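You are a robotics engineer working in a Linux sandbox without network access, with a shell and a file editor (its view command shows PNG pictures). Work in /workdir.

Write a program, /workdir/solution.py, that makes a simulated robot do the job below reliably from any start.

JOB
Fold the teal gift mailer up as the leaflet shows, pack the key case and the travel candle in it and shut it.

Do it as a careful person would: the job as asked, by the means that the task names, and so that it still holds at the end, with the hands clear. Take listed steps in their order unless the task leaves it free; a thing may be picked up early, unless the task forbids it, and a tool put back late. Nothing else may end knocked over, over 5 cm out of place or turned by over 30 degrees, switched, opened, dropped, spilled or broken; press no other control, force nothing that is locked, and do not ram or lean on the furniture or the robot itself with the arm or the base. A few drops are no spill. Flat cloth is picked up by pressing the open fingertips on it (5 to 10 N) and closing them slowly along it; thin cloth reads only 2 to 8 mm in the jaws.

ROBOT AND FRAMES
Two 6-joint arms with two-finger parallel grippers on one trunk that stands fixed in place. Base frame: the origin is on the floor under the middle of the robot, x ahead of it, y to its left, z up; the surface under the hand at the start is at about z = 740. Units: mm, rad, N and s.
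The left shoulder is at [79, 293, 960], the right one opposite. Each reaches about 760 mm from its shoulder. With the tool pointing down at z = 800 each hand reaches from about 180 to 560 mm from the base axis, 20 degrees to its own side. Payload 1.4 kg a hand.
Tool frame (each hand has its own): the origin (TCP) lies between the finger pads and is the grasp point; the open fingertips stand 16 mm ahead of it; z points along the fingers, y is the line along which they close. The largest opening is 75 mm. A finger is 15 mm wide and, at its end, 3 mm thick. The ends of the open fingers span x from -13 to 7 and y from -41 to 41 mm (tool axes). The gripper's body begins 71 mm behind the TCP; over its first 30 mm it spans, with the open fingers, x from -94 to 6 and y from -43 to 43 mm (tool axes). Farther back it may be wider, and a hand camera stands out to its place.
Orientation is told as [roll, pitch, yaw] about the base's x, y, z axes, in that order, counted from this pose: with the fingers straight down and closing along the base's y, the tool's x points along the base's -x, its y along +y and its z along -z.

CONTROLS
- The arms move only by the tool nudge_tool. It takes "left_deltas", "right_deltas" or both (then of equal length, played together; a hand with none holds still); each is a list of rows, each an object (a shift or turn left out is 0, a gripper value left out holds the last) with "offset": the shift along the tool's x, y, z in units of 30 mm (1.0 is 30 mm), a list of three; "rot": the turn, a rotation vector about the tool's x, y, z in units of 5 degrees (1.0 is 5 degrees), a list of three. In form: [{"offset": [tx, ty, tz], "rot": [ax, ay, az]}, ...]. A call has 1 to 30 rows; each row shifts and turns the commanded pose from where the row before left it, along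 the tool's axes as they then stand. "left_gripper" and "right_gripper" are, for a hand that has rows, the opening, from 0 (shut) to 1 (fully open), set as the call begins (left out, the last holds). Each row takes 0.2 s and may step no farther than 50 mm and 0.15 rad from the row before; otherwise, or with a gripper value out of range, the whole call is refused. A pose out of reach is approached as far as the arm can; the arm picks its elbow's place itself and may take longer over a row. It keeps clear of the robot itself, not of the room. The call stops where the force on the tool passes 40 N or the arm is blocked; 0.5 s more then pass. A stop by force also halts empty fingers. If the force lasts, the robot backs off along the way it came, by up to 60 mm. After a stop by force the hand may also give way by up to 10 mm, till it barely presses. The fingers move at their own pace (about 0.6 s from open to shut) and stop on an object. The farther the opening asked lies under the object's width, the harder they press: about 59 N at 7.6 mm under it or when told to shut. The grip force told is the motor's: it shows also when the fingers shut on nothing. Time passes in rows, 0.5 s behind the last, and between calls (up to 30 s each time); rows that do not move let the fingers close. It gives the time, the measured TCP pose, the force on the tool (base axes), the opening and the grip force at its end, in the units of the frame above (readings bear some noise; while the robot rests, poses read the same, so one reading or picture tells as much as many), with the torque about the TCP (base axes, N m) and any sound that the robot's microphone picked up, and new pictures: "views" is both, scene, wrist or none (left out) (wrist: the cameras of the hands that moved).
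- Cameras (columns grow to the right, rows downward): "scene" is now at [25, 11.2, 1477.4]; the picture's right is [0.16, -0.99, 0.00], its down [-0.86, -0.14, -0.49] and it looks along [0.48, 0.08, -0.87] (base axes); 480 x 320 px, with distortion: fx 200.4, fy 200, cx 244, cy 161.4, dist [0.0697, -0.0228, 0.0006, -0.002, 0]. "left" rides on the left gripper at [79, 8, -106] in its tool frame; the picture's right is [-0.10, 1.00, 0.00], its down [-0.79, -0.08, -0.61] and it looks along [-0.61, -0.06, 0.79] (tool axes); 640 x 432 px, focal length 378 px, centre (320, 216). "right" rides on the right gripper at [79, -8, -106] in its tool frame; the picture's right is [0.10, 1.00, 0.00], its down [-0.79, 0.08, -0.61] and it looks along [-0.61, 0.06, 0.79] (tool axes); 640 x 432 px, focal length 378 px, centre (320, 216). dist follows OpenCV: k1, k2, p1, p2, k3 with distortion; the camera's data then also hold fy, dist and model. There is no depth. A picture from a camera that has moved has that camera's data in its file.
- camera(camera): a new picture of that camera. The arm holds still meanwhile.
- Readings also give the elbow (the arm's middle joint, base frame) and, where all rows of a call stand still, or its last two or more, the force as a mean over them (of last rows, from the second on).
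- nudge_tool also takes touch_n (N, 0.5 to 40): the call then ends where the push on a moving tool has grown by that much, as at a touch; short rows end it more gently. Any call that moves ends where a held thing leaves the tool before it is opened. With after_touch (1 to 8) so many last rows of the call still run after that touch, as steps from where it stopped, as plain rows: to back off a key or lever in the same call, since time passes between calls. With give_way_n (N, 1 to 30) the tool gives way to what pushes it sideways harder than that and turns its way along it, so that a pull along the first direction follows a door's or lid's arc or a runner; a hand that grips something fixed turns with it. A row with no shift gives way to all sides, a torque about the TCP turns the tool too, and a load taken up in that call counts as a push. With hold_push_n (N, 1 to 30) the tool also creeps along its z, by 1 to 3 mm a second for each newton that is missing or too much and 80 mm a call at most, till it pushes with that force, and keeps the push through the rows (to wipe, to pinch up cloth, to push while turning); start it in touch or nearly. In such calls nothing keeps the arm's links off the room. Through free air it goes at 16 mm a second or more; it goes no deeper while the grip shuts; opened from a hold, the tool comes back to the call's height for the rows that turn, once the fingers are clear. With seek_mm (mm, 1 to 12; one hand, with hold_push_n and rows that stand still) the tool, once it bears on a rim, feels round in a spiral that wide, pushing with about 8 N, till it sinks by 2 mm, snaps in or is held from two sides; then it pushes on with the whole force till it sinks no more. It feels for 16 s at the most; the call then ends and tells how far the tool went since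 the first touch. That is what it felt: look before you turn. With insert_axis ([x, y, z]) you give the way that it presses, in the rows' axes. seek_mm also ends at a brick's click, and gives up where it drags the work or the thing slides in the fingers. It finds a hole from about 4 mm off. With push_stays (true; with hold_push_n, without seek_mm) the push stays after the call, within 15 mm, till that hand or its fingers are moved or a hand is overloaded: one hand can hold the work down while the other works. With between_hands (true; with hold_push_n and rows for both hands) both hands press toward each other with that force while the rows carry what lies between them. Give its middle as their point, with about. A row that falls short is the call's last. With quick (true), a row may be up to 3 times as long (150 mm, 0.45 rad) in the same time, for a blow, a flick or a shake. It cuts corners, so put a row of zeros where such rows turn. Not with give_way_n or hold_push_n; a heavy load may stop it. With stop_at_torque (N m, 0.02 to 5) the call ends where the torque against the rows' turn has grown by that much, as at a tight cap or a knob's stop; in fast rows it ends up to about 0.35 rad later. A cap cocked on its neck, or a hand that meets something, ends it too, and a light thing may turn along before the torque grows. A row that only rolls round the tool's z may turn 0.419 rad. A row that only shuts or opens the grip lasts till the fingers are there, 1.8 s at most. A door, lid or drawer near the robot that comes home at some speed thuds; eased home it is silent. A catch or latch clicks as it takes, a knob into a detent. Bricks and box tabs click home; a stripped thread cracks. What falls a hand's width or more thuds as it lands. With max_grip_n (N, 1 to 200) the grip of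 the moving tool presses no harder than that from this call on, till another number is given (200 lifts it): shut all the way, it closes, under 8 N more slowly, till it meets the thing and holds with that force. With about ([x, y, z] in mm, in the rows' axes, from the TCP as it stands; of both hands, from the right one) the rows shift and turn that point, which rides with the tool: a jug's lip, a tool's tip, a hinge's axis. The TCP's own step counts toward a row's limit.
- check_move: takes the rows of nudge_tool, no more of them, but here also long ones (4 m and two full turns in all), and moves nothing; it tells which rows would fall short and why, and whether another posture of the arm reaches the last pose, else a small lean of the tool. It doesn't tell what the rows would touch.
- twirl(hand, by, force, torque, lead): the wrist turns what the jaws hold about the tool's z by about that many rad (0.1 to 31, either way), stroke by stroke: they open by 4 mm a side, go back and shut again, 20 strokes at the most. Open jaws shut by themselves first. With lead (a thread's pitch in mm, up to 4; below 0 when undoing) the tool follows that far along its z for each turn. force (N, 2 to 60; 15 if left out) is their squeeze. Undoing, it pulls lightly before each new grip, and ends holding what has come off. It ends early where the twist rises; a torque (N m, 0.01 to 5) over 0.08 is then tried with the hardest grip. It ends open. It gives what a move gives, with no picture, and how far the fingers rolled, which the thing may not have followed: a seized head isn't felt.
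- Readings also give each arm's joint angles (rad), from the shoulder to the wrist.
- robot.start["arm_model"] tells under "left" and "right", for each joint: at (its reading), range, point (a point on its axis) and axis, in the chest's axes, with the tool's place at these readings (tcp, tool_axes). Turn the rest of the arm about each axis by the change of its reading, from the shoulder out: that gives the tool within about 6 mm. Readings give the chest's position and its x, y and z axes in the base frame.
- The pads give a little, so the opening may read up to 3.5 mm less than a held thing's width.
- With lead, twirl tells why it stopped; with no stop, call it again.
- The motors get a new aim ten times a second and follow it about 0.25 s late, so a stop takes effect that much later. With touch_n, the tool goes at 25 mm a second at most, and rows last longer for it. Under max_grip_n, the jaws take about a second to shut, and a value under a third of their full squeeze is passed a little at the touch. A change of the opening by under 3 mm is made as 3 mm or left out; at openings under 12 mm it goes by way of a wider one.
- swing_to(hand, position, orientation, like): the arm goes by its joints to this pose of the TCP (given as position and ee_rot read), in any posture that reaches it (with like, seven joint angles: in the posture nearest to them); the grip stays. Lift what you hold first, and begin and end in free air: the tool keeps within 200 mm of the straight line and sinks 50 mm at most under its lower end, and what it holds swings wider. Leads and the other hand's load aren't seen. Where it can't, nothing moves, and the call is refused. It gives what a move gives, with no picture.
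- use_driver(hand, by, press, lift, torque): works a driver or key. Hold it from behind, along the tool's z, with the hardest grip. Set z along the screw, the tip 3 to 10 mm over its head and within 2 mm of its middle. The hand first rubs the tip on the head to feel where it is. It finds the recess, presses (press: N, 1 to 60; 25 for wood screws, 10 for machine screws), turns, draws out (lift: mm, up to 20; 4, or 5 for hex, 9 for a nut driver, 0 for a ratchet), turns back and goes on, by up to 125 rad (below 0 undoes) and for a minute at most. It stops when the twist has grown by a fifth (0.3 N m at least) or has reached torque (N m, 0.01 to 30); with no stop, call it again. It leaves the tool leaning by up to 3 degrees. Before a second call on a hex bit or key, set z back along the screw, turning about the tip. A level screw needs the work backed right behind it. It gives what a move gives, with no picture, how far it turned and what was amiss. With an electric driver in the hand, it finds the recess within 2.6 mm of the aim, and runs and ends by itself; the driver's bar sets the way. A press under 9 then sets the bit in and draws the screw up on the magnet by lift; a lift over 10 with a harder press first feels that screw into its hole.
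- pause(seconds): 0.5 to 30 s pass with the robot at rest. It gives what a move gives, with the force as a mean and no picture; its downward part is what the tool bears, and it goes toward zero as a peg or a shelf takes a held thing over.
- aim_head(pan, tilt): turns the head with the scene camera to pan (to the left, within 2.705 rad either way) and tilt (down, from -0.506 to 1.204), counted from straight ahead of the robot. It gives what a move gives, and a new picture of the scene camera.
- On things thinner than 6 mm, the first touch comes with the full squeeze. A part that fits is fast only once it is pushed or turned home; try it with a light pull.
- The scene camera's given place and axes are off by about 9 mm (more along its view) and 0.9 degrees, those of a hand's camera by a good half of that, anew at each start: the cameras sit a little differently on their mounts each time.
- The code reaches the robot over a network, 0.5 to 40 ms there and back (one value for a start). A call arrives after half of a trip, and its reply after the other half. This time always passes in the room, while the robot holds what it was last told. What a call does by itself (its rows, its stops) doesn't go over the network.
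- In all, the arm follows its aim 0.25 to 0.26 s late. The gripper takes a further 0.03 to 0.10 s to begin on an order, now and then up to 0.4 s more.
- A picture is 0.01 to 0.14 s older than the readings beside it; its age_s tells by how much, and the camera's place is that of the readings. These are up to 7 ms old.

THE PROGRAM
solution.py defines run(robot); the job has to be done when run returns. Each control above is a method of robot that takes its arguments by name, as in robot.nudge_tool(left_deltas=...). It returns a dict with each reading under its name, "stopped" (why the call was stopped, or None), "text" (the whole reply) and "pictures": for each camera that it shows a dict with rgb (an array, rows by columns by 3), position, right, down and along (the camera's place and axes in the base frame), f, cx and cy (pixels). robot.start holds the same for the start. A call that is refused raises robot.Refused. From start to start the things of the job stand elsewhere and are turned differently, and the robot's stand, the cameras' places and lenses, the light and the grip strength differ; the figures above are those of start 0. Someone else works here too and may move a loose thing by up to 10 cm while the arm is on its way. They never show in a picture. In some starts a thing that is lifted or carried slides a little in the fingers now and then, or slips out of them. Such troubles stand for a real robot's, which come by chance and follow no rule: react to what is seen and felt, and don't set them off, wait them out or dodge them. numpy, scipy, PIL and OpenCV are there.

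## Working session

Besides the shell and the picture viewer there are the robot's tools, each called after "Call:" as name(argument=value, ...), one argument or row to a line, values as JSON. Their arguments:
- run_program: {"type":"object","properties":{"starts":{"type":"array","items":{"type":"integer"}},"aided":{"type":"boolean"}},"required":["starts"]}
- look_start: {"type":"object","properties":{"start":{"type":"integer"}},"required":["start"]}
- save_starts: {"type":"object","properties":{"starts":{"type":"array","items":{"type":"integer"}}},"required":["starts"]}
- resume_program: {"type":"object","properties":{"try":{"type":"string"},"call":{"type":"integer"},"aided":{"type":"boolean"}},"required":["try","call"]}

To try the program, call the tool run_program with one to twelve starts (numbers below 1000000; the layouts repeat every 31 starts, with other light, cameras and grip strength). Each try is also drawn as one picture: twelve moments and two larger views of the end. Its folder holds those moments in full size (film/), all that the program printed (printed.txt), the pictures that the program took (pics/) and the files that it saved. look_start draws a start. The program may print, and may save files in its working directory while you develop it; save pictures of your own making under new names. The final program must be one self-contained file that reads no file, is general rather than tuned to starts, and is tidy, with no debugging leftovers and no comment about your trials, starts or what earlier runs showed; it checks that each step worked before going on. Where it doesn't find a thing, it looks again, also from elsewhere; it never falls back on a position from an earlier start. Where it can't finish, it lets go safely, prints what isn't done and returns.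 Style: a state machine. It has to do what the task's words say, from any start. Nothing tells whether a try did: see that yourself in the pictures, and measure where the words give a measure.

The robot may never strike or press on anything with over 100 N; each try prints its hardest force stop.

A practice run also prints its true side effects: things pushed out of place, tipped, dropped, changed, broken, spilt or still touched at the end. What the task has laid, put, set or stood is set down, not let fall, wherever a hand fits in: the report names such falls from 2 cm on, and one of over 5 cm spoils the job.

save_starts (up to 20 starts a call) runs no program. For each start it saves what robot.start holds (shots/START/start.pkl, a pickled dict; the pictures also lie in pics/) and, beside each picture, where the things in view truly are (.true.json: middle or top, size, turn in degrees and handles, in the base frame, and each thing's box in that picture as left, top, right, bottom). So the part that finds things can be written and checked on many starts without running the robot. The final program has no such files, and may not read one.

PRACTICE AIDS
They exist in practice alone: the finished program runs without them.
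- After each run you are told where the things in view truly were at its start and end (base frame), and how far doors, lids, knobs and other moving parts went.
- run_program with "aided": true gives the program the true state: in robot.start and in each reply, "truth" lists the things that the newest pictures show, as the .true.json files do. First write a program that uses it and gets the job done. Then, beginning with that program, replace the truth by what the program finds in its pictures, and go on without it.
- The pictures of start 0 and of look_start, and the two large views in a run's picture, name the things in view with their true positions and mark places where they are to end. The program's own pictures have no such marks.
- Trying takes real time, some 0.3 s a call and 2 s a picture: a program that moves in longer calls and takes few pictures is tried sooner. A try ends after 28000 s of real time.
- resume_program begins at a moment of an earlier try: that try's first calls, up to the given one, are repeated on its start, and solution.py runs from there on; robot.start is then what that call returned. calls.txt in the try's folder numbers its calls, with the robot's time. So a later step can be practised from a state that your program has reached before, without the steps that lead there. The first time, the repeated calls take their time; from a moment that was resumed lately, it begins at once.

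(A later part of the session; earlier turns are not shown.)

```bash
cd /workdir; cat dev/lib_arm.py
```

```text
# ---------------------------------------------------------------- moving

class Failure(Exception):
    """A step did not work out."""


def expect(condition, trouble):
    if not condition:
        raise Failure(trouble)


JOINT_LAG = np.radians([0.25, 0.7, 0.55, 0.35, 0.3, 0.35])    # how far friction keeps a joint behind its aim
JOINT_STIFFNESS = vec(80, 80, 80, 10, 10, 10) * 1000            # N mm a rad
NO_PUSH = np.zeros(3)
SHORT_ROW = re.compile(r'(\w+) hand out of reach.*?row (\d+)(?:.*?short by ([\d.]+) mm)?')


class Arm:
    """One arm: its readings, its calibration and the aim that it was last given."""

    def __init__(self, name, reply):
        self.name, self.side = name, SIDE[name]
        self.err = ERROR_MEAN.copy()
        self.mount = vec(79.47, 7.72 * self.side, -105.76), MOUNT_AXES[name]
        self.mount_fitted, self.load = False, None
        self.way = np.zeros(6)
        self.lead = np.array([-JOINT_LAG, JOINT_LAG])
        self.update(reply)
        self.restart(self.read)
        self.aim_is_known = True

    def restart(self, likely_aim):
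        """Takes the pose in which the arm stands for its goal."""
        self.sent, self.q_goal, self.goal = likely_aim, self.q, (*self.pose(), NO_PUSH)
        self.aim_is_known = False

    def update(self, reply):
        n = self.name
        self.read = vec(*reply[n + '_position']), Rotation.from_euler('xyz', reply[n + '_ee_rot']).as_matrix() @ DOWN
        self.q = arm_ik(n, *self.read)
        self.width = reply[n + '_width']

    def pose(self):
        return true_pose(self.name, self.q, self.way, self.err)

    def tip(self):
        p, R = self.pose()
        return p + TIP * R[:, 2]

    def path(self, grip=None):
        return Path(self, grip)

    def camera_pose(self, q, way, err=None):
        p, R = true_pose(self.name, q, way, self.err if err is None else err)
        return p + R @ self.mount[0], R @ self.mount[1]

    def joints_for(self, pose):
        """The joint readings at which the tool truly has this pose."""
        p, R = pose[:2]
        for _ in range(3):
            at = true_pose(self.name, arm_ik(self.name, p, R), 0.0, self.err)
            p, R = p + pose[0] - at[0], pose[1] @ at[1].T @ R
        return arm_ik(self.name, p, R)

    def reaches(self, poses, margin=0.05):
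        joints = np.array([self.joints_for(pose) for pose in poses])
        return bool((joints > JOINT_LOW + margin).all() and (joints < JOINT_HIGH - margin).all())

    def within_reach(self, goal):
        """The goal, drawn toward an easy pose as far as it takes to reach it."""
        easy = Site(self).goal(330, 300, 190, 0, 15)
        return next((near for near in (blend(goal, easy, t) for t in np.linspace(0, 1, 34)) if self.reaches([near])), easy)

    def can(self, goals, slack=0.0):
        """Whether the arm reaches these goals with ease and keeps its hand, wrist and camera off the trunk."""
        for p, R, _ in goals:
            for part, least_x, free_z in (((-44, 0, -166.3), 215, 985), (self.mount[0], 212, 910),
                                          ((-94, 45, -55), 175, 985), ((-94, -45, -55), 175, 985)):
                x, _, z = p + R @ part
                if x < least_x - slack and z < free_z:
                    return False
        return self.reaches(goals, 0.12)

    def jacobian(self, q):
        """How the fingertips move with each joint."""
        tips = [p + TIP * R[:, 2] for p, R in (arm_chain(self.name, q + 1e-4 * e)[-1] for e in np.eye(7, 6))]
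        return (np.array(tips[:6]) - tips[6]) / 1e-4

    def lead_now(self):
        return (self.lead[0] * (1 - self.way) + self.lead[1] * (1 + self.way)) / 2 + BACKLASH * self.way

    def aim(self, goal):
        """The pose to command next, so that the tool truly has the goal's pose and push."""
        q, push = self.joints_for(goal), goal[2]
        self.way = np.clip(self.way + (q - self.q_goal) / 0.004, -1, 1)
        self.goal, self.q_goal = goal, q
        strain = self.jacobian(q) @ push / JOINT_STIFFNESS if push.any() else 0.0
        return arm_chain(self.name, q + self.lead_now() + strain)[-1]

    def row(self, aim):
        last, self.sent = self.sent, aim
        return row_between(last, aim)

    def learn_lag(self):
        """Corrects the lead of each joint that has come to rest off its goal in free air."""
        miss = self.q_goal + BACKLASH * self.way - self.q
        for j in np.flatnonzero(np.abs(miss) > 0.0006):
            if abs(self.way[j]) > 0.5:
                k = int(self.way[j] > 0)
                self.lead[k, j] = np.clip(self.lead[k, j] + miss[j], *np.sort((2 * k - 1) * vec(-1, 3.5) * JOINT_LAG[j]))
            self.way[j] = np.sign(miss[j])


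def row_between(a, b):
    return {'offset': (a[1].T @ (b[0] - a[0]) / 30).tolist(), 'rot': (turn_of(a[1].T @ b[1]) / 5).tolist()}


def rows_between(a, b, step, turn_step):
    n = max(np.linalg.norm(b[0] - a[0]) / step, np.linalg.norm(turn_of(a[1].T @ b[1])) / turn_step)
    return max(1, int(np.ceil(n - 1e-6)))


class Path:
    """The goals (position, axes, push) of one arm, one a row, and the opening for its gripper."""

    def __init__(self, arm, grip):
        self.arm, self.grip, self.goals, self.end = arm, grip, [], arm.goal

    def to(self, *goals, step=36.0, turn_step=6.5):
        for goal in goals:
            n = max(rows_between(self.end, goal, step, turn_step), int(np.ceil(np.linalg.norm(goal[2] - self.end[2]) / 5)))
            n *= not all(np.allclose(a, b) for a, b in zip(self.end, goal))
            self.goals += [blend(self.end, goal, (k + 1) / n) for k in range(n)]
            self.end = goal
        return self

    def shift(self, by, step=36.0):
        """Goes on by this much in the base frame, without pushing."""
        return self.to((self.end[0] + by, self.end[1], NO_PUSH), step=step)

    def over(self, goal, height):
        """Goes to the goal with the fingertips at least this high over the table on the way."""
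        def raised(pose):
            return pose[0] + (0, 0, max(0.0, TABLE + height - (pose[0] + TIP * pose[1][:, 2])[2])), pose[1], NO_PUSH

        first = len(self.goals)
        self.to(raised(self.end), raised(goal), goal, step=44, turn_step=7.5)
        self.goals[first:-1] = [self.arm.within_reach(way) for way in self.goals[first:-1]]
        return self

    def push(self, force):
        return self.to((*self.end[:2], vec(*force)))

    def wait(self, rows):
        self.goals += [self.end] * rows
        return self


class Site:
    """A frame on the table for one arm: u runs ahead, w out to the arm's own side and z up."""

    def __init__(self, arm, origin=(0, 0), heading=0.0):
        self.arm, self.heading = arm, heading
        self.origin, self.axes = vec(*origin[:2], TABLE), rot_z(heading) * (1, arm.side, 1)

    def goal(self, u, w, z, yaw=0.0, lean=0.0, roll=0.0, at=(0, 0), push=(0, 0, 0)):
        """The goal that has the fingertips' point at (toward the camera, outward) at this place.
        With yaw the hand's back turns outward, with roll the fingers point inward, with lean to its back."""
        s = self.arm.side
        R = rot_z(self.heading + s * yaw) @ rot_x(-s * roll) @ rot_y(-lean) @ DOWN
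        return self.origin + self.axes @ vec(u, w, z) - R @ vec(at[0], s * at[1], TIP), R, self.axes @ vec(*push)

    def of(self, point):
        return (point - self.origin) @ self.axes

    def tip(self, at=(0, 0)):
        p, R = self.arm.pose()
        return self.of(p + R @ vec(at[0], self.arm.side * at[1], TIP))


class Body:
    """Both arms and the cameras."""

    def __init__(self, robot):
        self.robot = robot
        self.left, self.right = Arm('left', robot.start), Arm('right', robot.start)
        self.arms = (self.left, self.right)
        self.reply, self.clicks, self.moved_last = robot.start, 0, ()
        self.head_fix = np.zeros(3), np.eye(3)

    def listen(self, reply):
        self.clicks += 'click' in str(reply.get('heard', ''))
        return reply

    def note(self, reply):
        self.reply = self.listen(reply)
        for arm in self.arms:
            arm.update(reply)
        return reply

    def play(self, *paths, **options):
        """Moves the arms along their paths together."""
        for path in paths:
            path.wait(max(1, *(len(p.goals) for p in paths)) - len(path.goals))
            if not path.arm.reaches(path.goals, 0.0):
                raise Failure('the %s hand does not reach %s' % (path.arm.name, np.round(path.end[0])))
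        arms = self.moved_last = [path.arm for path in paths]
        aims = [[arm.aim(goal) for arm, goal in zip(arms, goals)] for goals in zip(*(path.goals for path in paths))]
        grips = {path.arm.name + '_gripper': float(np.clip(path.grip / 75.0, 0, 1)) for path in paths if path.grip is not None}
        for _ in range(20):
            played = [[arm.sent for arm in arms]]
            while aims and len(played) <= 30:
                n = max(rows_between(a, b, 48, 8.3) for a, b in zip(played[-1], aims[0]))
                played.append([blend(a, b, 1 / n) for a, b in zip(played[-1], aims[0])] if n > 1 else aims.pop(0))
            rows = {arm.name + '_deltas': [arm.row(aim) for aim in own] for arm, own in zip(arms, zip(*played[1:]))}
            reply = self.note(self.robot.nudge_tool(**rows, **grips, **options))
            why = reply['stopped'] or ''
            short = 'now the measured' not in why and SHORT_ROW.search(reply['text'])
            if 'left the tool' in why and not any(arm.load for arm in self.arms):
                idle = [arm for arm in self.arms if arm not in arms]
                aims = [row + [arm.sent for arm in idle] for row in played[int(re.search(r'row (\d+)', why)[1]):] + aims]
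                arms = arms + idle
                for arm in arms:
                    arm.sent = arm.read
            elif why and not short:
                for arm in self.arms:
                    arm.restart(arm.read)
                raise Failure(why)
            elif short:
                row, missing = int(short[2]), float(short[3] or 0)
                for arm, before, aim in zip(arms, played[row - 1], played[row]):
                    share = 1 - (arm.name == short[1]) * missing / max(np.linalg.norm(aim[0] - before[0]), missing, 1.0)
                    arm.restart(blend(before, aim, share))
                raise Failure(short[0])
            if not aims:
                return
        raise Failure('the move is stopped again and again')

    def renew_aim(self, arm):
        """In free air: gives the arm its aim outright, where a move that ended early has left it in doubt."""
        if not arm.aim_is_known:
            orientation = Rotation.from_matrix(arm.sent[1] @ DOWN).as_euler('xyz')
            self.note(self.robot.swing_to(hand=arm.name, position=arm.sent[0].tolist(), orientation=orientation.tolist(),
                                          like=self.reply[arm.name + '_joint angles']))
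            arm.aim_is_known = True

    def allows(self, arm, goals, margin=6):
        """Whether the robot lets the arm go to these goals, even a little nearer to its trunk."""
        aims = [arm.sent] + [arm_chain(arm.name, arm.joints_for((p - (margin, 0, 0), R)))[-1] for p, R, _ in goals]
        rows = [row_between(a, b) for a, b in zip(aims, aims[1:])]
        return 'fall short' not in self.robot.check_move(**{arm.name + '_deltas': rows})['text']

    def settle(self, *arms, within=0.7, tries=3):
        """Corrects the aims till the tools, free of contact, rest at their goals."""
        for _ in range(tries):
            arms = [arm for arm in arms if np.linalg.norm(arm.tip() - arm.goal[0] - TIP * arm.goal[1][:, 2]) > within]
            if not arms:
                break
            for arm in arms:
                arm.learn_lag()
            self.play(*(arm.path() for arm in arms))

    def pause(self, seconds):
        self.note(self.robot.pause(seconds=seconds))

    def aim_head(self, pan, tilt):
        self.note(self.robot.aim_head(pan=pan, tilt=tilt))

    def look(self, arm=None):
        camera = arm.name if arm else 'scene'
        view = View(self.listen(self.robot.camera(camera=camera))['pictures'][camera], arm)
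        if not arm:
            view.pos, view.axes = view.pos + view.axes @ self.head_fix[0], view.axes @ self.head_fix[1]
        return view

    def correct_head(self, view, pos, axes):
        """Learns how the scene camera sits on the head from its true pose in this view."""
        given = view.axes @ self.head_fix[1].T
        self.head_fix = self.head_fix[0] + given.T @ (pos - view.pos), given.T @ axes


# ---------------------------------------------------------------- calibration

def calibrate(arms, series):
    """Fits the arms' errors to the camera poses seen over the flat blank. Each series of such sightings
    has the blank in one place, roughly known; the fitted places are returned."""
    n, floor = len(ERROR_MEAN), np.diag(vec(0.4, 0.4, 0.4, 0.12, 0.12, 0.12) ** 2)
    seen = [(k, view, pos, R, np.linalg.cholesky(np.linalg.inv(2 * np.linalg.inv(info + 1e-3 * np.eye(6)) + floor)).T)
            for k, (_, sightings) in enumerate(series) for view, (pos, R, info) in sightings]
    rough = np.array([place for place, _ in series])

    def residual(x):
        errs, places = dict(zip(arms, x[:2 * n].reshape(2, n))), x[2 * n:].reshape(-1, 3)
        r = [((places - rough) / (7, 7, 0.6)).ravel()] + [(e - ERROR_MEAN) / ERROR_SPREAD for e in errs.values()]
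        for k, view, pos, R, weight in seen:
            (origin, axes), (p, A) = box_frame(places[k]), view.arm.camera_pose(view.q, view.way, errs[view.arm])
            r.append(weight @ np.r_[axes.T @ (p - origin) - pos, turn_of(axes.T @ A @ R.T)])
        return np.concatenate(r)

    fit = least_squares(residual, np.r_[arms[0].err, arms[1].err, rough.ravel()], method='lm', max_nfev=300)
    fit = least_squares(residual, fit.x, x_scale='jac', loss='soft_l1', f_scale=3, max_nfev=6)
    for arm, err in zip(arms, fit.x[:2 * n].reshape(2, n)):
        arm.err = err
        arm.goal = (*true_pose(arm.name, arm.q_goal, 0.0, err), arm.goal[2])
    return fit.x[2 * n:].reshape(-1, 3), np.sqrt(np.mean(fit.fun[rough.size + 2 * n:] ** 2))
```

```bash
cd /workdir; cat dev/lib_job.py
```

```text
# ---------------------------------------------------------------- folding and packing

WING_OVER = 172     # folded card springs back, so wings and ears are folded well past their places
EAR_OVER = 143
BEAK = 38           # the opening with which the fingers span lid and tuck flap


def crease_moment(angle, length):
    """About what it takes to fold a fresh crease this far, in N mm."""
    return length * np.interp(angle, (0, 20, 40, 90, 135), (0, 1.3, 1.7, 1.2, 0.9))


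def tangent(angle, size):
    """A push along a rising fold's way, as (u, w, z)."""
    return (0, *polar(size, angle + 90))


def lid_faces(lid, tuck):
    """Where two fingertips lie on the outer faces of lid and tuck flap, as (u, z)."""
    crease = vec(51.5, 60.2) + polar(99.9, 90 + lid)
    on_tuck = polar(np.interp(tuck, (108, 124), (40, 43)), 90 + lid + tuck) + polar(1.3, lid + tuck)
    return crease - polar(24, 90 + lid) + polar(1.3, lid), crease + on_tuck


class Job(Layout):
    """The moves that fold the mailer, pack it and shut it."""

    # ------------------------------------------------------------ looking and common moves

    def fit_box(self, view, loose):
        """Fits the mailer's place and the angles of the loose creases to a picture. False if it doesn't fit."""
        shape = Shape(self.place, self.angles)
        for search in (True, True) if loose else (False, True, True):
            shape = coarse_fit(view, shape, loose) if search else shape
            fitted, quality = fine_fit(view, shape, loose)
            self.trace('fit', fitted.place, quality, *('%.0f' % fitted.angles[name] for name in loose))
            if quality > 0.68:
                self.place = fitted.place
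                self.angles.update({name: fitted.angles[name] for name in loose})
                return True
        return False

    def look_over(self, *loose):
        """Looks at the mailer while no hand holds it."""
        expect(any(self.fit_box(view, loose) for view in self.viewpoints()), 'the mailer is not to be made out')
        if 'lid' in loose:
            self.play(self.right.path(75).over(self.site(self.right).goal(-55, 270, 135, -76, 50), 150))
            angles, share = lid_from_side(self.body.look(self.right), Shape(self.place, self.angles))
            self.trace('side view', angles, share)
            expect(share > 0.7, 'the mailer is not to be made out from the side')
            self.angles.update(angles)

    def confirm(self, within=8):
        """Looks whether the mailer still lies where the hands expect it."""
        before = self.place
        expect(self.fit_box(self.body.look(), ()) and apart(before, self.place) < within, 'the mailer has moved')

    def site(self, arm):
        """The arm's frame at the middle of the floor, square to the mailer."""
        return Site(arm, self.place, wrap(self.place[2], 90))

    def lid_arm(self):
        """The arm on the lid's side while the lid points sideways."""
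        return self.left if abs(wrap(self.place[2])) < 90 else self.right

    def on_panel(self, site, name, x, y, off=0.0, angles=()):
        """A point off a panel's outer face and the way into that face, both in the site's frame.
        x (counted to the panel's own side) and y tell where it lies in the flat blank."""
        (origin, axes), (R, t) = box_frame(self.place), panel_frames({**self.angles, **dict(angles)})[name]
        point = R @ vec(x * (name[1] if isinstance(name, tuple) else 1), y, -off) + t
        return site.of(origin + axes @ point), axes @ R[:, 2] @ site.axes

    def press(self, path, u, w, *turned, clear=12, force=20):
        """Adds to the path: comes down on the card from above and holds it."""
        site = self.site(path.arm)
        return path.to(site.goal(u, w, clear, *turned)).to(site.goal(u, w, 3, *turned), step=6).push((0, 0, -force))

    def lift_off(self, arm, height=12):
        return arm.path().push(NO_PUSH).shift((0, 0, height), step=12)

    def hold_floor(self, holder):
        """Holds the mailer down by its floor, after a last look at where it lies."""
        site = self.site(holder)
        self.play(holder.path(0).over(site.goal(-8, 24, 80, 0, 24, 10), 95))
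        self.confirm()
        self.play(self.press(holder.path(), -8, 24, 0, 24, 10, force=14))

    def stand_by(self, arm, height=110):
        """The path that takes a hand up and out to its own side."""
        return arm.path().push(NO_PUSH).over(self.site(arm).goal(-50, 220, 130, 0, 20, 10), height)

    def hands_off(self):
        self.play(*(self.stand_by(arm) for arm in self.arms))
        for arm in self.arms:
            self.attempt(self.body.renew_aim, arm)

    def over_edge(self, path, u, edge, opening):
        """Adds to the path: brings the outer finger just beyond the flat card's edge."""
        high, low = (self.site(path.arm).goal(u, edge + 5, z, -14, 0, 12, (-6.7, opening / 2)) for z in (25, 5))
        return path.to(high).to(low, step=10)

    def get_under(self, arm, u, edge, opening, push):
        """Brings the outer finger under the flat card's edge. One corner of the fingertip pushes on the edge
        and lifts it by friction; the hand then rocks about that corner till the other one is underneath."""
        site, corner = self.site(arm), (-6.7, opening / 2)
        self.body.settle(arm)
        path = arm.path().to(site.goal(u, edge + 4, 0.5, -14, 0, 12, corner, (0, 0, -2)), step=2)
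        path.to(site.goal(u, edge, 0.5, -14, 0, 12, corner, (0, -4, -3)), step=1).push(site.axes @ (0, -push, -3)).wait(2)
        for inward, z, yaw, lean, roll, share in ((0, 10, -14, 0, 12, 1), (0.6, 14, -14, 22, 14, 1),
                                                  (1.4, 16, 8, 22, 30, 0.7), (10, 16, 0, 15, 40, 0.2)):
            path.to(site.goal(u, edge - inward, z, yaw, lean, roll, corner, (0, -push * share, 0)), step=2.5, turn_step=3)
        self.play(path)
        self.trace('under', site.tip(corner))

    # ------------------------------------------------------------ front wall, back wall and ears

    def raise_front(self):
        """Sweeps the front wall up and over. The other hand holds the blank, first far from the crease, then on the floor."""
        holder = self.lid_arm()
        arm = self.other(holder)
        site, u, opening = self.site(arm), -42, 22
        self.play(self.press(holder.path(0), u, 135, 0, 14, 10, force=25), self.over_edge(arm.path(opening), u, 110, opening))
        self.get_under(arm, u, 110, opening, 8)

        def on_wall(angle, push=0.0):
            w, z = polar(np.interp(angle, (60, 100), (46, 43)), angle) + (51.5, 1.3)
            return site.goal(u, w, z, 0, 15, 42, (0, opening / 2), tangent(angle, push))

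        def sweep(start, end):
            return arm.path().to(*(on_wall(a, crease_moment(a, 170) / 46) for a in np.arange(start, end + 1, 8)), step=9)

        self.play(self.press(self.lift_off(holder, 17), u, -8, 0, 14, 25, clear=20), arm.path().to(on_wall(8), step=3))
        self.trace('held')
        self.play(sweep(14, 78).to(on_wall(55), on_wall(28), step=12))
        self.trace('half')
        self.play(self.press(self.lift_off(holder, 8), u, 33, 0, 14, 25))
        self.play(sweep(38, 142))
        self.angles['front'] = 83
        self.trace('over', site.tip((0, opening / 2)))
        self.body.pause(20)
        self.play(arm.path().to(*(on_wall(a) for a in np.linspace(135, 65, 8)), step=9).shift(site.axes @ (0, 15, 40)))
        self.trace('free')

    def raise_back(self):
        """Sweeps the back wall up and over, with the lid as a lever. The other hand holds the floor, then a side flap."""
        arm = self.lid_arm()
        holder = self.other(arm)
        site, hold, u, opening = self.site(arm), self.site(holder), -30, 40
        self.play(self.lift_off(arm, 30).to(site.goal(u, 262, 30, -14, 0, 12)), holder.path(0).shift((0, 0, 50)))
        self.play(self.press(holder.path().to(hold.goal(u - 15, -4, 88, 0, 32, 8)), u, -6, 0, 26, 5),
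                  self.over_edge(arm.path(opening), u, 262.4, opening))
        self.get_under(arm, u, 262.4, opening, 6)

        def on_lid(angle, push=0.0):
            yaw, lean = (np.interp(angle, (80, 140), ends) for ends in ((0, -33), (10, 18)))
            return site.goal(u, *(polar(192, angle) + (51.5, 1.3)), yaw, lean, 45, (0, opening / 2), tangent(angle, push))

        self.play(arm.path().to(on_lid(4), step=4).to(*(on_lid(a, 1.0) for a in np.linspace(8, 70, 12)), step=24)
                  .to(*(on_lid(a) for a in np.linspace(60, 25, 6)), step=30))
        self.trace('up')
        to_flap = self.lift_off(holder).to(hold.goal(u - 30, -6, 68, 0, 26, 5), hold.goal(-120, 0, 70, -45, 20, 0),
                                           hold.goal(-150, 15, 60, -90, 20, -22))
        self.play(self.press(to_flap, -150, 15, -90, 20, -25))
        self.trace('held')
        self.play(arm.path().to(*(on_lid(a, 1.0) for a in np.linspace(32, 146, 19)), step=24))
        self.angles['back'] = 81
        self.trace('over', site.tip((0, opening / 2)))
        self.body.pause(20)
        self.play(arm.path().to(*(on_lid(a) for a in np.linspace(138, 72, 11)), step=24).shift(site.axes @ (0, 10, 50)))
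        self.trace('free')

    def face_front(self):
        """Takes the front wall between the fingers and turns the mailer till that wall faces the robot."""
        arm = self.lid_arm()
        holder = self.other(arm)
        site, hold = self.site(arm), self.site(holder)
        self.play(self.lift_off(holder, 25).to(hold.goal(-170, 60, 110, -60, 14, 0), Site(holder).goal(300, 330, 100, -20)))
        self.play(arm.path(40).to(site.goal(-50, 60, 245, 0, 35, 45), site.goal(-50, -58, 210, 0, 35, 30))
                  .to(site.goal(-30, -58, 80, 0, 25)).to(site.goal(-30, -57, 28, 0, 25), step=14))
        self.play(arm.path(0).to(site.goal(-30, -51.5, 28, 0, 25), step=1.5).wait(4), max_grip_n=20)
        self.trace('pinched', arm.width)
        expect(arm.width > 1, 'the front wall is not between the fingers')
        way = self.turning_way[np.argmin([apart(self.place, place) for place in self.turning_way]):]
        self.play(arm.path().to(*(Site(arm, place, place[2] - 180).goal(-30, -51.5, 30, 0, 25) for place in way), step=15))
        self.place = vec(*FRONT_ON, -90)
        self.play(arm.path(40).wait(2).shift((0, 0, 70), step=18), max_grip_n=200)
        self.trace('turned')

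    def ear_point(self, wall, angle, radius=38.0, height=10.0, off=4.0):
        """A point off the outer face of the ear at this angle, as (u, w, z)."""
        s = 1 if wall == 'back' else -1
        along, across = polar(1, self.angles[wall]), polar(1, self.angles[wall] + 90)
        out, inward = polar(radius, angle) + polar(off, angle - 90)
        u, z = (51.5, 1.3) + along * height + across * inward
        return s * u, 85 + out, z

    def fold_ear(self, arm, wall):
        """Sweeps this wall's ear in with the shut fingertips; the stages tell lean and roll at each angle of the ear."""
        site = self.site(arm)
        stages = np.array({'front': ((-18, 30, 30), (0, 30, 30), (45, 25, 30), (90, 20, 35), (EAR_OVER, 18, 38)),
                           'back': ((-18, 29, 41), (0, 29, 41), (45, 29, 43), (90, 35, 38), (EAR_OVER, 37, 35))}[wall], float)

        def on_ear(angle, push=0.0):
            lean, roll = (np.interp(angle, stages[:, 0], column) for column in stages[:, 1:].T)
            point = vec(*self.ear_point(wall, angle))
            return site.goal(*point, 0, lean, roll, push=push * unit(self.ear_point(wall, angle + 1) - point))

        start = on_ear(-18)
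        self.play(arm.path(0).over((start[0] + site.axes @ (0, 45, 25), *start[1:]), 70).to(start, step=18)
                  .to(*(on_ear(a, crease_moment(a, 53) / 38) for a in np.linspace(-9, EAR_OVER, 16)), step=9))
        self.trace(wall + ' ear over', site.tip())
        self.body.pause(5)
        self.angles[wall + ' ear', -arm.side] = 86
        self.play(arm.path().to(*map(on_ear, np.linspace(EAR_OVER - 12, 60, 6)), step=12).shift(site.axes @ (0, 45, 30)))
        self.trace('free')

    # ------------------------------------------------------------ side walls

    def hold_lid(self, holder):
        """Pinches the lid's edge from the side and stands the back wall upright with it."""
        site, lean = self.site(holder), 62

        def on_lid(angle, out=0.0, push=0.0):
            u, z = polar(103, angle) + (51.5, 1.3)
            return site.goal(u, 67 + out, z, -90 + 0.12 * out, lean, 90 - angle, push=(0, 0, -push))

        now = self.angles['back']
        self.play(holder.path(60).over(on_lid(now, 100), 100).to(on_lid(now), step=24))
        self.body.settle(holder, within=1.5)
        self.trace('round lid', site.tip(), site.of(holder.goal[0] + TIP * holder.goal[1][:, 2]))
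        self.play(holder.path(0).wait(5), max_grip_n=35)
        self.trace('pinched', holder.width)
        expect(holder.width > 1, 'the lid is not between the fingers')
        self.play(holder.path().to(on_lid(91), step=6).to(on_lid(91, 0, 6)))
        self.angles['back'] = 91
        self.trace('lid held', site.tip())

    def nudge_front(self, arm):
        """Pushes the front wall upright, so that its ears leave room for the wall top."""
        site = self.site(arm)
        self.play(arm.path(0).over(site.goal(-90, 50, 48, 0, 25, 10), 110)
                  .to(site.goal(-60, 50, 48, 0, 25, 10), step=6).wait(2))
        self.trace('nudged', site.tip())
        self.play(arm.path().to(site.goal(-76, 50, 48, 0, 25, 10), step=4).shift((-10, 0, 60)))
        self.angles['front'] = 82
        self.trace('free')

    def on_flap(self, arm, angle, finger, push=0.0, radius=106):
        """The goal with one finger under the side flap (outer wall, top and inner wall as one) at this angle."""
        return self.site(arm).goal(-26, *(polar(radius, angle) + (88.2, 1.3)), 0, 25, 38, (0, finger), tangent(angle, push))

    def raise_side(self, arm):
        """Creases a side flap, so that it stays half raised."""
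        site, opening = self.site(arm), 40
        self.play(self.over_edge(arm.path(opening), -26, 210.4, opening))
        self.get_under(arm, -26, 210.4, opening, 6)
        self.play(arm.path().to(self.on_flap(arm, 6, opening / 2), step=4)
                  .to(*(self.on_flap(arm, a, opening / 2, 1.2) for a in np.linspace(12, 80, 10)), step=18))
        self.trace('upright')
        self.play(arm.path().to(*(self.on_flap(arm, a, opening / 2) for a in np.linspace(68, 32, 4)), step=24)
                  .shift(site.axes @ (0, 15, 35)))
        self.angles['outer', -arm.side] = 37
        self.trace('let go')

    def roll_side(self, arm):
        """The inner finger stands the flap up and rolls its end over into the box, till the outer finger backs the wall."""
        site, opening = self.site(arm), 60
        inner = -opening / 2 - 2.5

        def rolling(angle):
            radius, roll = (np.interp(angle, (90, 180), ends) for ends in ((46, 38), (38, 0)))
            return site.goal(-11, *(polar(radius, angle) + (83, 61)), 0, 30, roll, (0, -opening / 2 - 1), tangent(angle, 3.5))

        self.play(arm.path(opening).over(self.on_flap(arm, 20, inner, 0, 145), 125).to(self.on_flap(arm, 24, inner), step=15))
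        self.angles['outer', -arm.side] = 90
        self.play(arm.path().to(*(self.on_flap(arm, a, inner, 1.2) for a in np.linspace(32, 90, 8)), step=16))
        self.trace('upright')
        for angles in (np.linspace(100, 135, 5), np.linspace(145, 180, 5)):
            self.play(arm.path().to(*map(rolling, angles), step=8))
            self.trace('rolled', site.tip((0, -opening / 2)))
        self.angles.update({('top', -arm.side): 90, ('inner', -arm.side): 30})
        self.play(arm.path().to(site.goal(-11, 105, 48, 0, 30, 0, (0, opening / 2), (0, 0, -3)), step=5))
        self.trace('down', site.tip((0, -opening / 2)))

    def roll_side_again(self, arm):
        """Takes a side that was rolled before, whether it stands or has sprung open, and turns its inner wall into the box."""
        site, rest = self.site(arm), min(self.angles['outer', -arm.side], 50)

        def behind(angle, opening=75, roll=32.0, push=0.0, radius=47):
            w, z = polar(radius, angle) + polar(1.5, angle - 90) + (88.2, 1.3)
            return site.goal(-11, w, z, 0, 30, roll, (0, opening / 2), tangent(angle, push))

        self.play(arm.path(75).over(behind(rest - 20, radius=58), 125).to(behind(rest - 20))
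                  .to(*(behind(a, push=2.5) for a in np.linspace(rest, 90, 6)), step=8))
        self.trace('upright again', site.tip((0, 37.5)))
        self.play(arm.path(50).to(behind(90, 50, push=2)).wait(2))
        self.trace('narrowed', site.tip((0, 25)))
        self.play(arm.path().to(behind(90, 50, 0), turn_step=4))
        self.trace('down', site.tip((0, -25)))

    def seat_tab(self, arm):
        """Draws the inner wall against the outer one, stroking it down so that its tab drops into the slot.
        False if a stroke was stopped, which may pull the tab out again."""
        site = self.site(arm)

        def astride(opening, z, roll=0.0, clear=0.0, push=0.0):
            w = 89.5 + clear + (60 - z) * np.tan(np.radians(roll))
            return site.goal(-10, w, z, 0, 30, -roll, (0, opening / 2), (0, 0, -push))

        for opening, z, push in ((48, 38, 2), (42, 27, 2), (32, 23, 0), (17, 25, -1)):
            self.play(arm.path(opening).to(astride(opening, z, 0, 1.5, push), step=4).wait(1))
            self.trace('closing', site.tip((0, -opening / 2)), arm.width)
        clicks = self.body.clicks
        for roll, push in ((7, -1), (11, 3), (14, 6), (17, 8), (20, 8), (12, 9), (19, 10)):
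            smooth = self.attempt(self.play, arm.path().to(astride(17, 25, roll, 0, push), turn_step=1.2))
            self.trace('roll', roll, site.tip((0, -opening / 2)), arm.width)
            if self.body.clicks > clicks or not smooth:
                break
        self.angles.update({('top', -arm.side): 80, ('inner', -arm.side): 99})
        self.play(arm.path(44).to(site.goal(-10, 85, 25, 0, 30, 0)).wait(2).shift((0, 0, 60), step=24))
        self.trace('out')
        return smooth

    def release_lid(self, holder):
        self.play(holder.path(50).push(NO_PUSH), max_grip_n=200)
        self.trace('open')
        self.play(holder.path().shift(self.site(holder).axes @ (0, 130, 10)))
        self.trace('away')

    def press_side(self, arm):
        """Presses the tab home, with the flat end of the fingers on the wall top."""
        site = self.site(arm)
        self.play(arm.path(0).over(site.goal(-8, 83, 69, -90, -3, -12), 85))
        self.body.settle(arm, within=1.5)
        for force in (8, 15, 21):
            on_top = site.goal(-8, 83, 62, -90, -3, -12, push=(0, 0, -force))
            if not self.attempt(self.play, arm.path().to(on_top, step=3).wait(1)):
                break
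            self.trace('pressed', force, site.tip())
        self.play(self.lift_off(arm, 20))

    # ------------------------------------------------------------ packing

    def put_in(self, arm, item, half):
        """Carries the item low over the table to the box's side, and sets it down in its left (1) or right (-1) half."""
        site = self.site(arm)

        def held(z, w=28 * half * arm.side, push=0.0):
            return site.goal(3.5 if z < 101 else -16, w, z, 0, PACKING_LEAN, push=(0, 0, -push))

        self.play(arm.path().over(held(CARRY_HEIGHT, 190), CARRY_HEIGHT))
        self.check_hold(arm, item)
        self.confirm()
        self.play(arm.path().to(held(108, 170), held(108), held(100), step=28))
        self.body.settle(arm, within=1.5)
        self.check_hold(arm, item)
        self.trace('over box', site.tip())
        self.play(arm.path().to(held(32), step=12))
        self.body.settle(arm, within=1.5, tries=2)
        self.trace('low', site.tip())
        self.play(arm.path().to(held(9, push=0.5), step=4))
        self.trace('down', site.tip(), arm.width)
        self.check_hold(arm, item)
        if site.tip()[2] > 36:
            self.play(arm.path().to(held(100), step=12).to(held(108), held(108, 190)))
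            raise Failure('the %s does not go down into the box' % item.name)
        self.let_go(arm, item.width + 6)
        self.play(arm.path().to(held(70), step=12).to(held(108), held(108, 150)))
        self.trace('packed')

    def filled_area(self):
        """How many square mm of something pale are to be seen in the box."""
        view, (origin, axes) = self.body.look(), box_frame(self.place)
        grid = plane_grid((0, 0), 72, 2.0, 20.0)[22:-13] @ axes.T + origin
        return 4 * np.sum((view.top_view(view.hue, grid) < 0.15) & (view.top_view(view.grey, grid) > 0.25))

    # ------------------------------------------------------------ the lid

    def hold_wall(self, holder, at):
        """Pinches the finished side wall, slides the box to this place by it and presses it on the table."""
        site = self.site(holder)
        self.play(holder.path(36).over(site.goal(-30, 85, 72, 0, 55, 0), 85).to(site.goal(-15, 85, 49, 0, 55, 0), step=14))
        self.play(holder.path(0).wait(3), max_grip_n=45)
        expect(holder.width > 4, 'the side wall is not between the fingers')
        self.slide_box(holder, at, 15)
        self.trace('wall held', self.site(holder).tip(), holder.width)
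        self.confirm(30)

    def slide_box(self, holder, to, push=0.0):
        self.place = vec(*to, -90)
        self.play(holder.path().push(NO_PUSH).to(self.site(holder).goal(-15, 85, 50, 0, 55, 0), step=14).push((0, 0, -push)))

    def release_wall(self, holder):
        self.play(holder.path().push(NO_PUSH))
        self.play(holder.path(36), max_grip_n=200)
        self.play(holder.path().shift(self.site(holder).axes @ (-30, 0, 40)))

    def fold_tuck(self, arm):
        """Pinches the tuck flap from the side and turns it about its crease."""
        site = self.site(arm)

        def on_tuck(lid, tuck, out=0.0, push=0.0):
            u, z = (51.5, 60.2) + polar(99.9, 90 + lid) + polar(34, 90 + lid + tuck)
            return site.goal(u, 52 + out, z, -90, np.interp(lid + tuck, (0, 80), (72, 86)), -lid - tuck, push=(push, 0, 0))

        now = np.clip(self.angles['lid'] + self.angles['tuck'], 0, 56)
        self.play(arm.path(40).over(on_tuck(0, now, 60), 170).to(on_tuck(0, now), step=20))
        self.play(arm.path(0).wait(3), max_grip_n=45)
        self.trace('tuck held', site.tip(), arm.width)
        for part in np.array_split(np.linspace(now, 110, 16)[1:], 3):
            expect(arm.width > 1, 'the tuck flap is not between the fingers')
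            turning = [on_tuck(-a / 11, a, 0, a / 85 + crease_moment(a, 144) / 100) for a in part]
            self.play(arm.path().to(*turning, turn_step=7.5))
            self.trace('tuck over', site.tip(), arm.width)
        self.body.pause(4)
        self.angles.update(lid=0, tuck=56)
        self.play(arm.path().to(*(on_tuck(-10 * (1 - t), 110 - 54 * t) for t in np.linspace(0, 1, 9))))
        self.play(arm.path(24), max_grip_n=200)
        self.play(arm.path().to(on_tuck(0, 56, 80)))
        self.trace('free')

    def fold_wing(self, arm):
        """Sweeps a wing flat against the lid, first with the flat of the fingers on its edge, then with their tips."""
        site, wing, rest = self.site(arm), ('wing', -arm.side), self.angles['lid']
        # wing, how far the lid gives, fingertips' place on the wing (out, up, off), yaw, lean, roll
        stages = np.array(((-25, 0, 28, 148, 10, -85, 58, 0), (0, 0, 28, 148, 10, -75, 58, 0), (25, 9, 28, 148, 10, -50, 58, 0),
                           (55, 8, 30, 150, 9, -22, 58, 0), (90, 2, 36, 156, 4, -15, 58, 8), (130, -5, 36, 156, 4, -12, 60, 25),
                           (WING_OVER, -9, 36, 156, 4, -10, 62, 32)), float)

        def on_wing(angle, push=0.0):
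            lid, out, up, off, *turned = (np.interp(angle, stages[:, 0], column) for column in stages[:, 1:].T)
            point, inward = self.on_panel(site, wing, 76.9 + out, up, off, {wing: angle, 'lid': rest + lid})
            return site.goal(*point, *turned, push=push * inward)

        start = on_wing(-25)
        self.play(arm.path(0).over((start[0] + site.axes @ (0, 50, 10), *start[1:]), 120).to(start, step=25))
        for angles in np.array_split(np.linspace(-12, WING_OVER, 20), 5):
            self.play(arm.path().to(*(on_wing(a, crease_moment(a, 90) / 42) for a in angles), step=9))
            self.angles[wing] = angles[-1]
        self.body.pause(2)
        self.angles[wing] = 93
        self.play(arm.path().to(*map(on_wing, np.linspace(WING_OVER - 14, 75, 7)), step=12).shift(site.axes @ (-30, 40, 20)))
        self.trace('free')

    def lid_goal(self, arm, point, across, roll, push=(0, 0)):
        """The goal with one fingertip at this (u, z) and the other one beside it, from the box's back to its front."""
        lean = np.interp(roll, (-60, -25), (44, 55))
        return self.site(arm).goal(point[0], 10, point[1], -90, lean, roll, (6.5, across), (push[0], 0, push[1]))

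    def tuck_in(self, arm):
        """One finger presses the tuck flap down. Both fingers then take lid and flap between them and draw the flap in
        behind the front wall, while the other hand backs the box."""
        holder = self.other(arm)
        hold = self.site(holder)

        def backing(lid):
            u, w = np.interp(lid, (24, 34), (61, 53.3)), np.interp(lid, (8, 34), (115, 18))
            return hold.goal(u, w, 38, -35, 14, 50, (6.5, 0))

        lid, tuck = self.angles['lid'], self.angles['tuck']
        over_tuck = self.lid_goal(arm, lid_faces(lid, tuck)[1] + polar(19, 45 + lid + tuck), -27, 18 - lid)
        beside = hold.goal(30, 180, 70, -15, 14, 35)
        self.play(arm.path(54).over(over_tuck, 205),
                  holder.path(0).over(beside, 70).to(backing(0), backing(min(lid, 24)), backing(lid)))
        self.body.settle(arm)
        self.trace('over tuck', self.site(arm).tip((6.5, -27)))
        for give, tuck, roll, push in ((0, tuck, 18, 0), (3, max(tuck, 75), 18, 1), (5, 92, 13, 2.5), (6, 108, 8, 3.5)):
            on_tuck = self.lid_goal(arm, lid_faces(lid + give, tuck)[1], -27, roll - lid, polar(push, lid - 90))
            self.play(arm.path().to(on_tuck, step=5))
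            self.angles.update(lid=lid + give, tuck=tuck)
            self.trace('down', lid + give, tuck, self.site(arm).tip((6.5, -27)), lid_faces(lid + give, tuck)[1])
        for lid in np.linspace(min(lid + 8, 56), 68, 7):
            a, b = lid_faces(lid, 123)
            roll, push = max(-60, np.degrees(np.arctan2(b[1] - a[1], a[0] - b[0]))), polar(3.5, lid - 90) - polar(1.8, lid)
            self.play(arm.path(BEAK).to(self.lid_goal(arm, a, BEAK / 2, roll, push), step=5, turn_step=4),
                      holder.path().to(backing(lid)))
            self.angles.update(lid=lid, tuck=123)
            self.trace('beak', lid, self.site(arm).tip((6.5, BEAK / 2)), a, arm.width, hold.tip((6.5, 0)))
        self.play(arm.path().to(self.lid_goal(arm, lid_faces(71, 0)[0], BEAK / 2, -20, (0, -3.5)), turn_step=5))
        self.angles.update(lid=70, tuck=103)
        self.trace('tuck let go', self.site(arm).tip((6.5, BEAK / 2)))
        self.play(holder.path().to(backing(24), backing(0), beside))

    def press_lid(self, arm):
        """Presses the lid home and keeps it there while its crease sets."""
        def on_lid(lid, push):
            return self.lid_goal(arm, lid_faces(lid, 0)[0], BEAK / 2, np.interp(lid, (70, 85), (-20, 10)), (0, -push))

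        if not arm.goal[2].any():
            self.play(arm.path(BEAK).over(on_lid(self.angles['lid'] - 10, 0), 120))
        closing = [on_lid(lid, 3.5) for lid in np.linspace(self.angles['lid'], 90, 4)[1:]]
        self.play(arm.path().to(*closing, on_lid(90, 8), step=4))
        self.angles.update(lid=90, tuck=89)
        self.trace('shut', self.site(arm).tip((6.5, BEAK / 2)))
        self.body.pause(10)
        self.trace('pressed', self.site(arm).tip((6.5, BEAK / 2)))
        self.play(self.lift_off(arm, 30))
```

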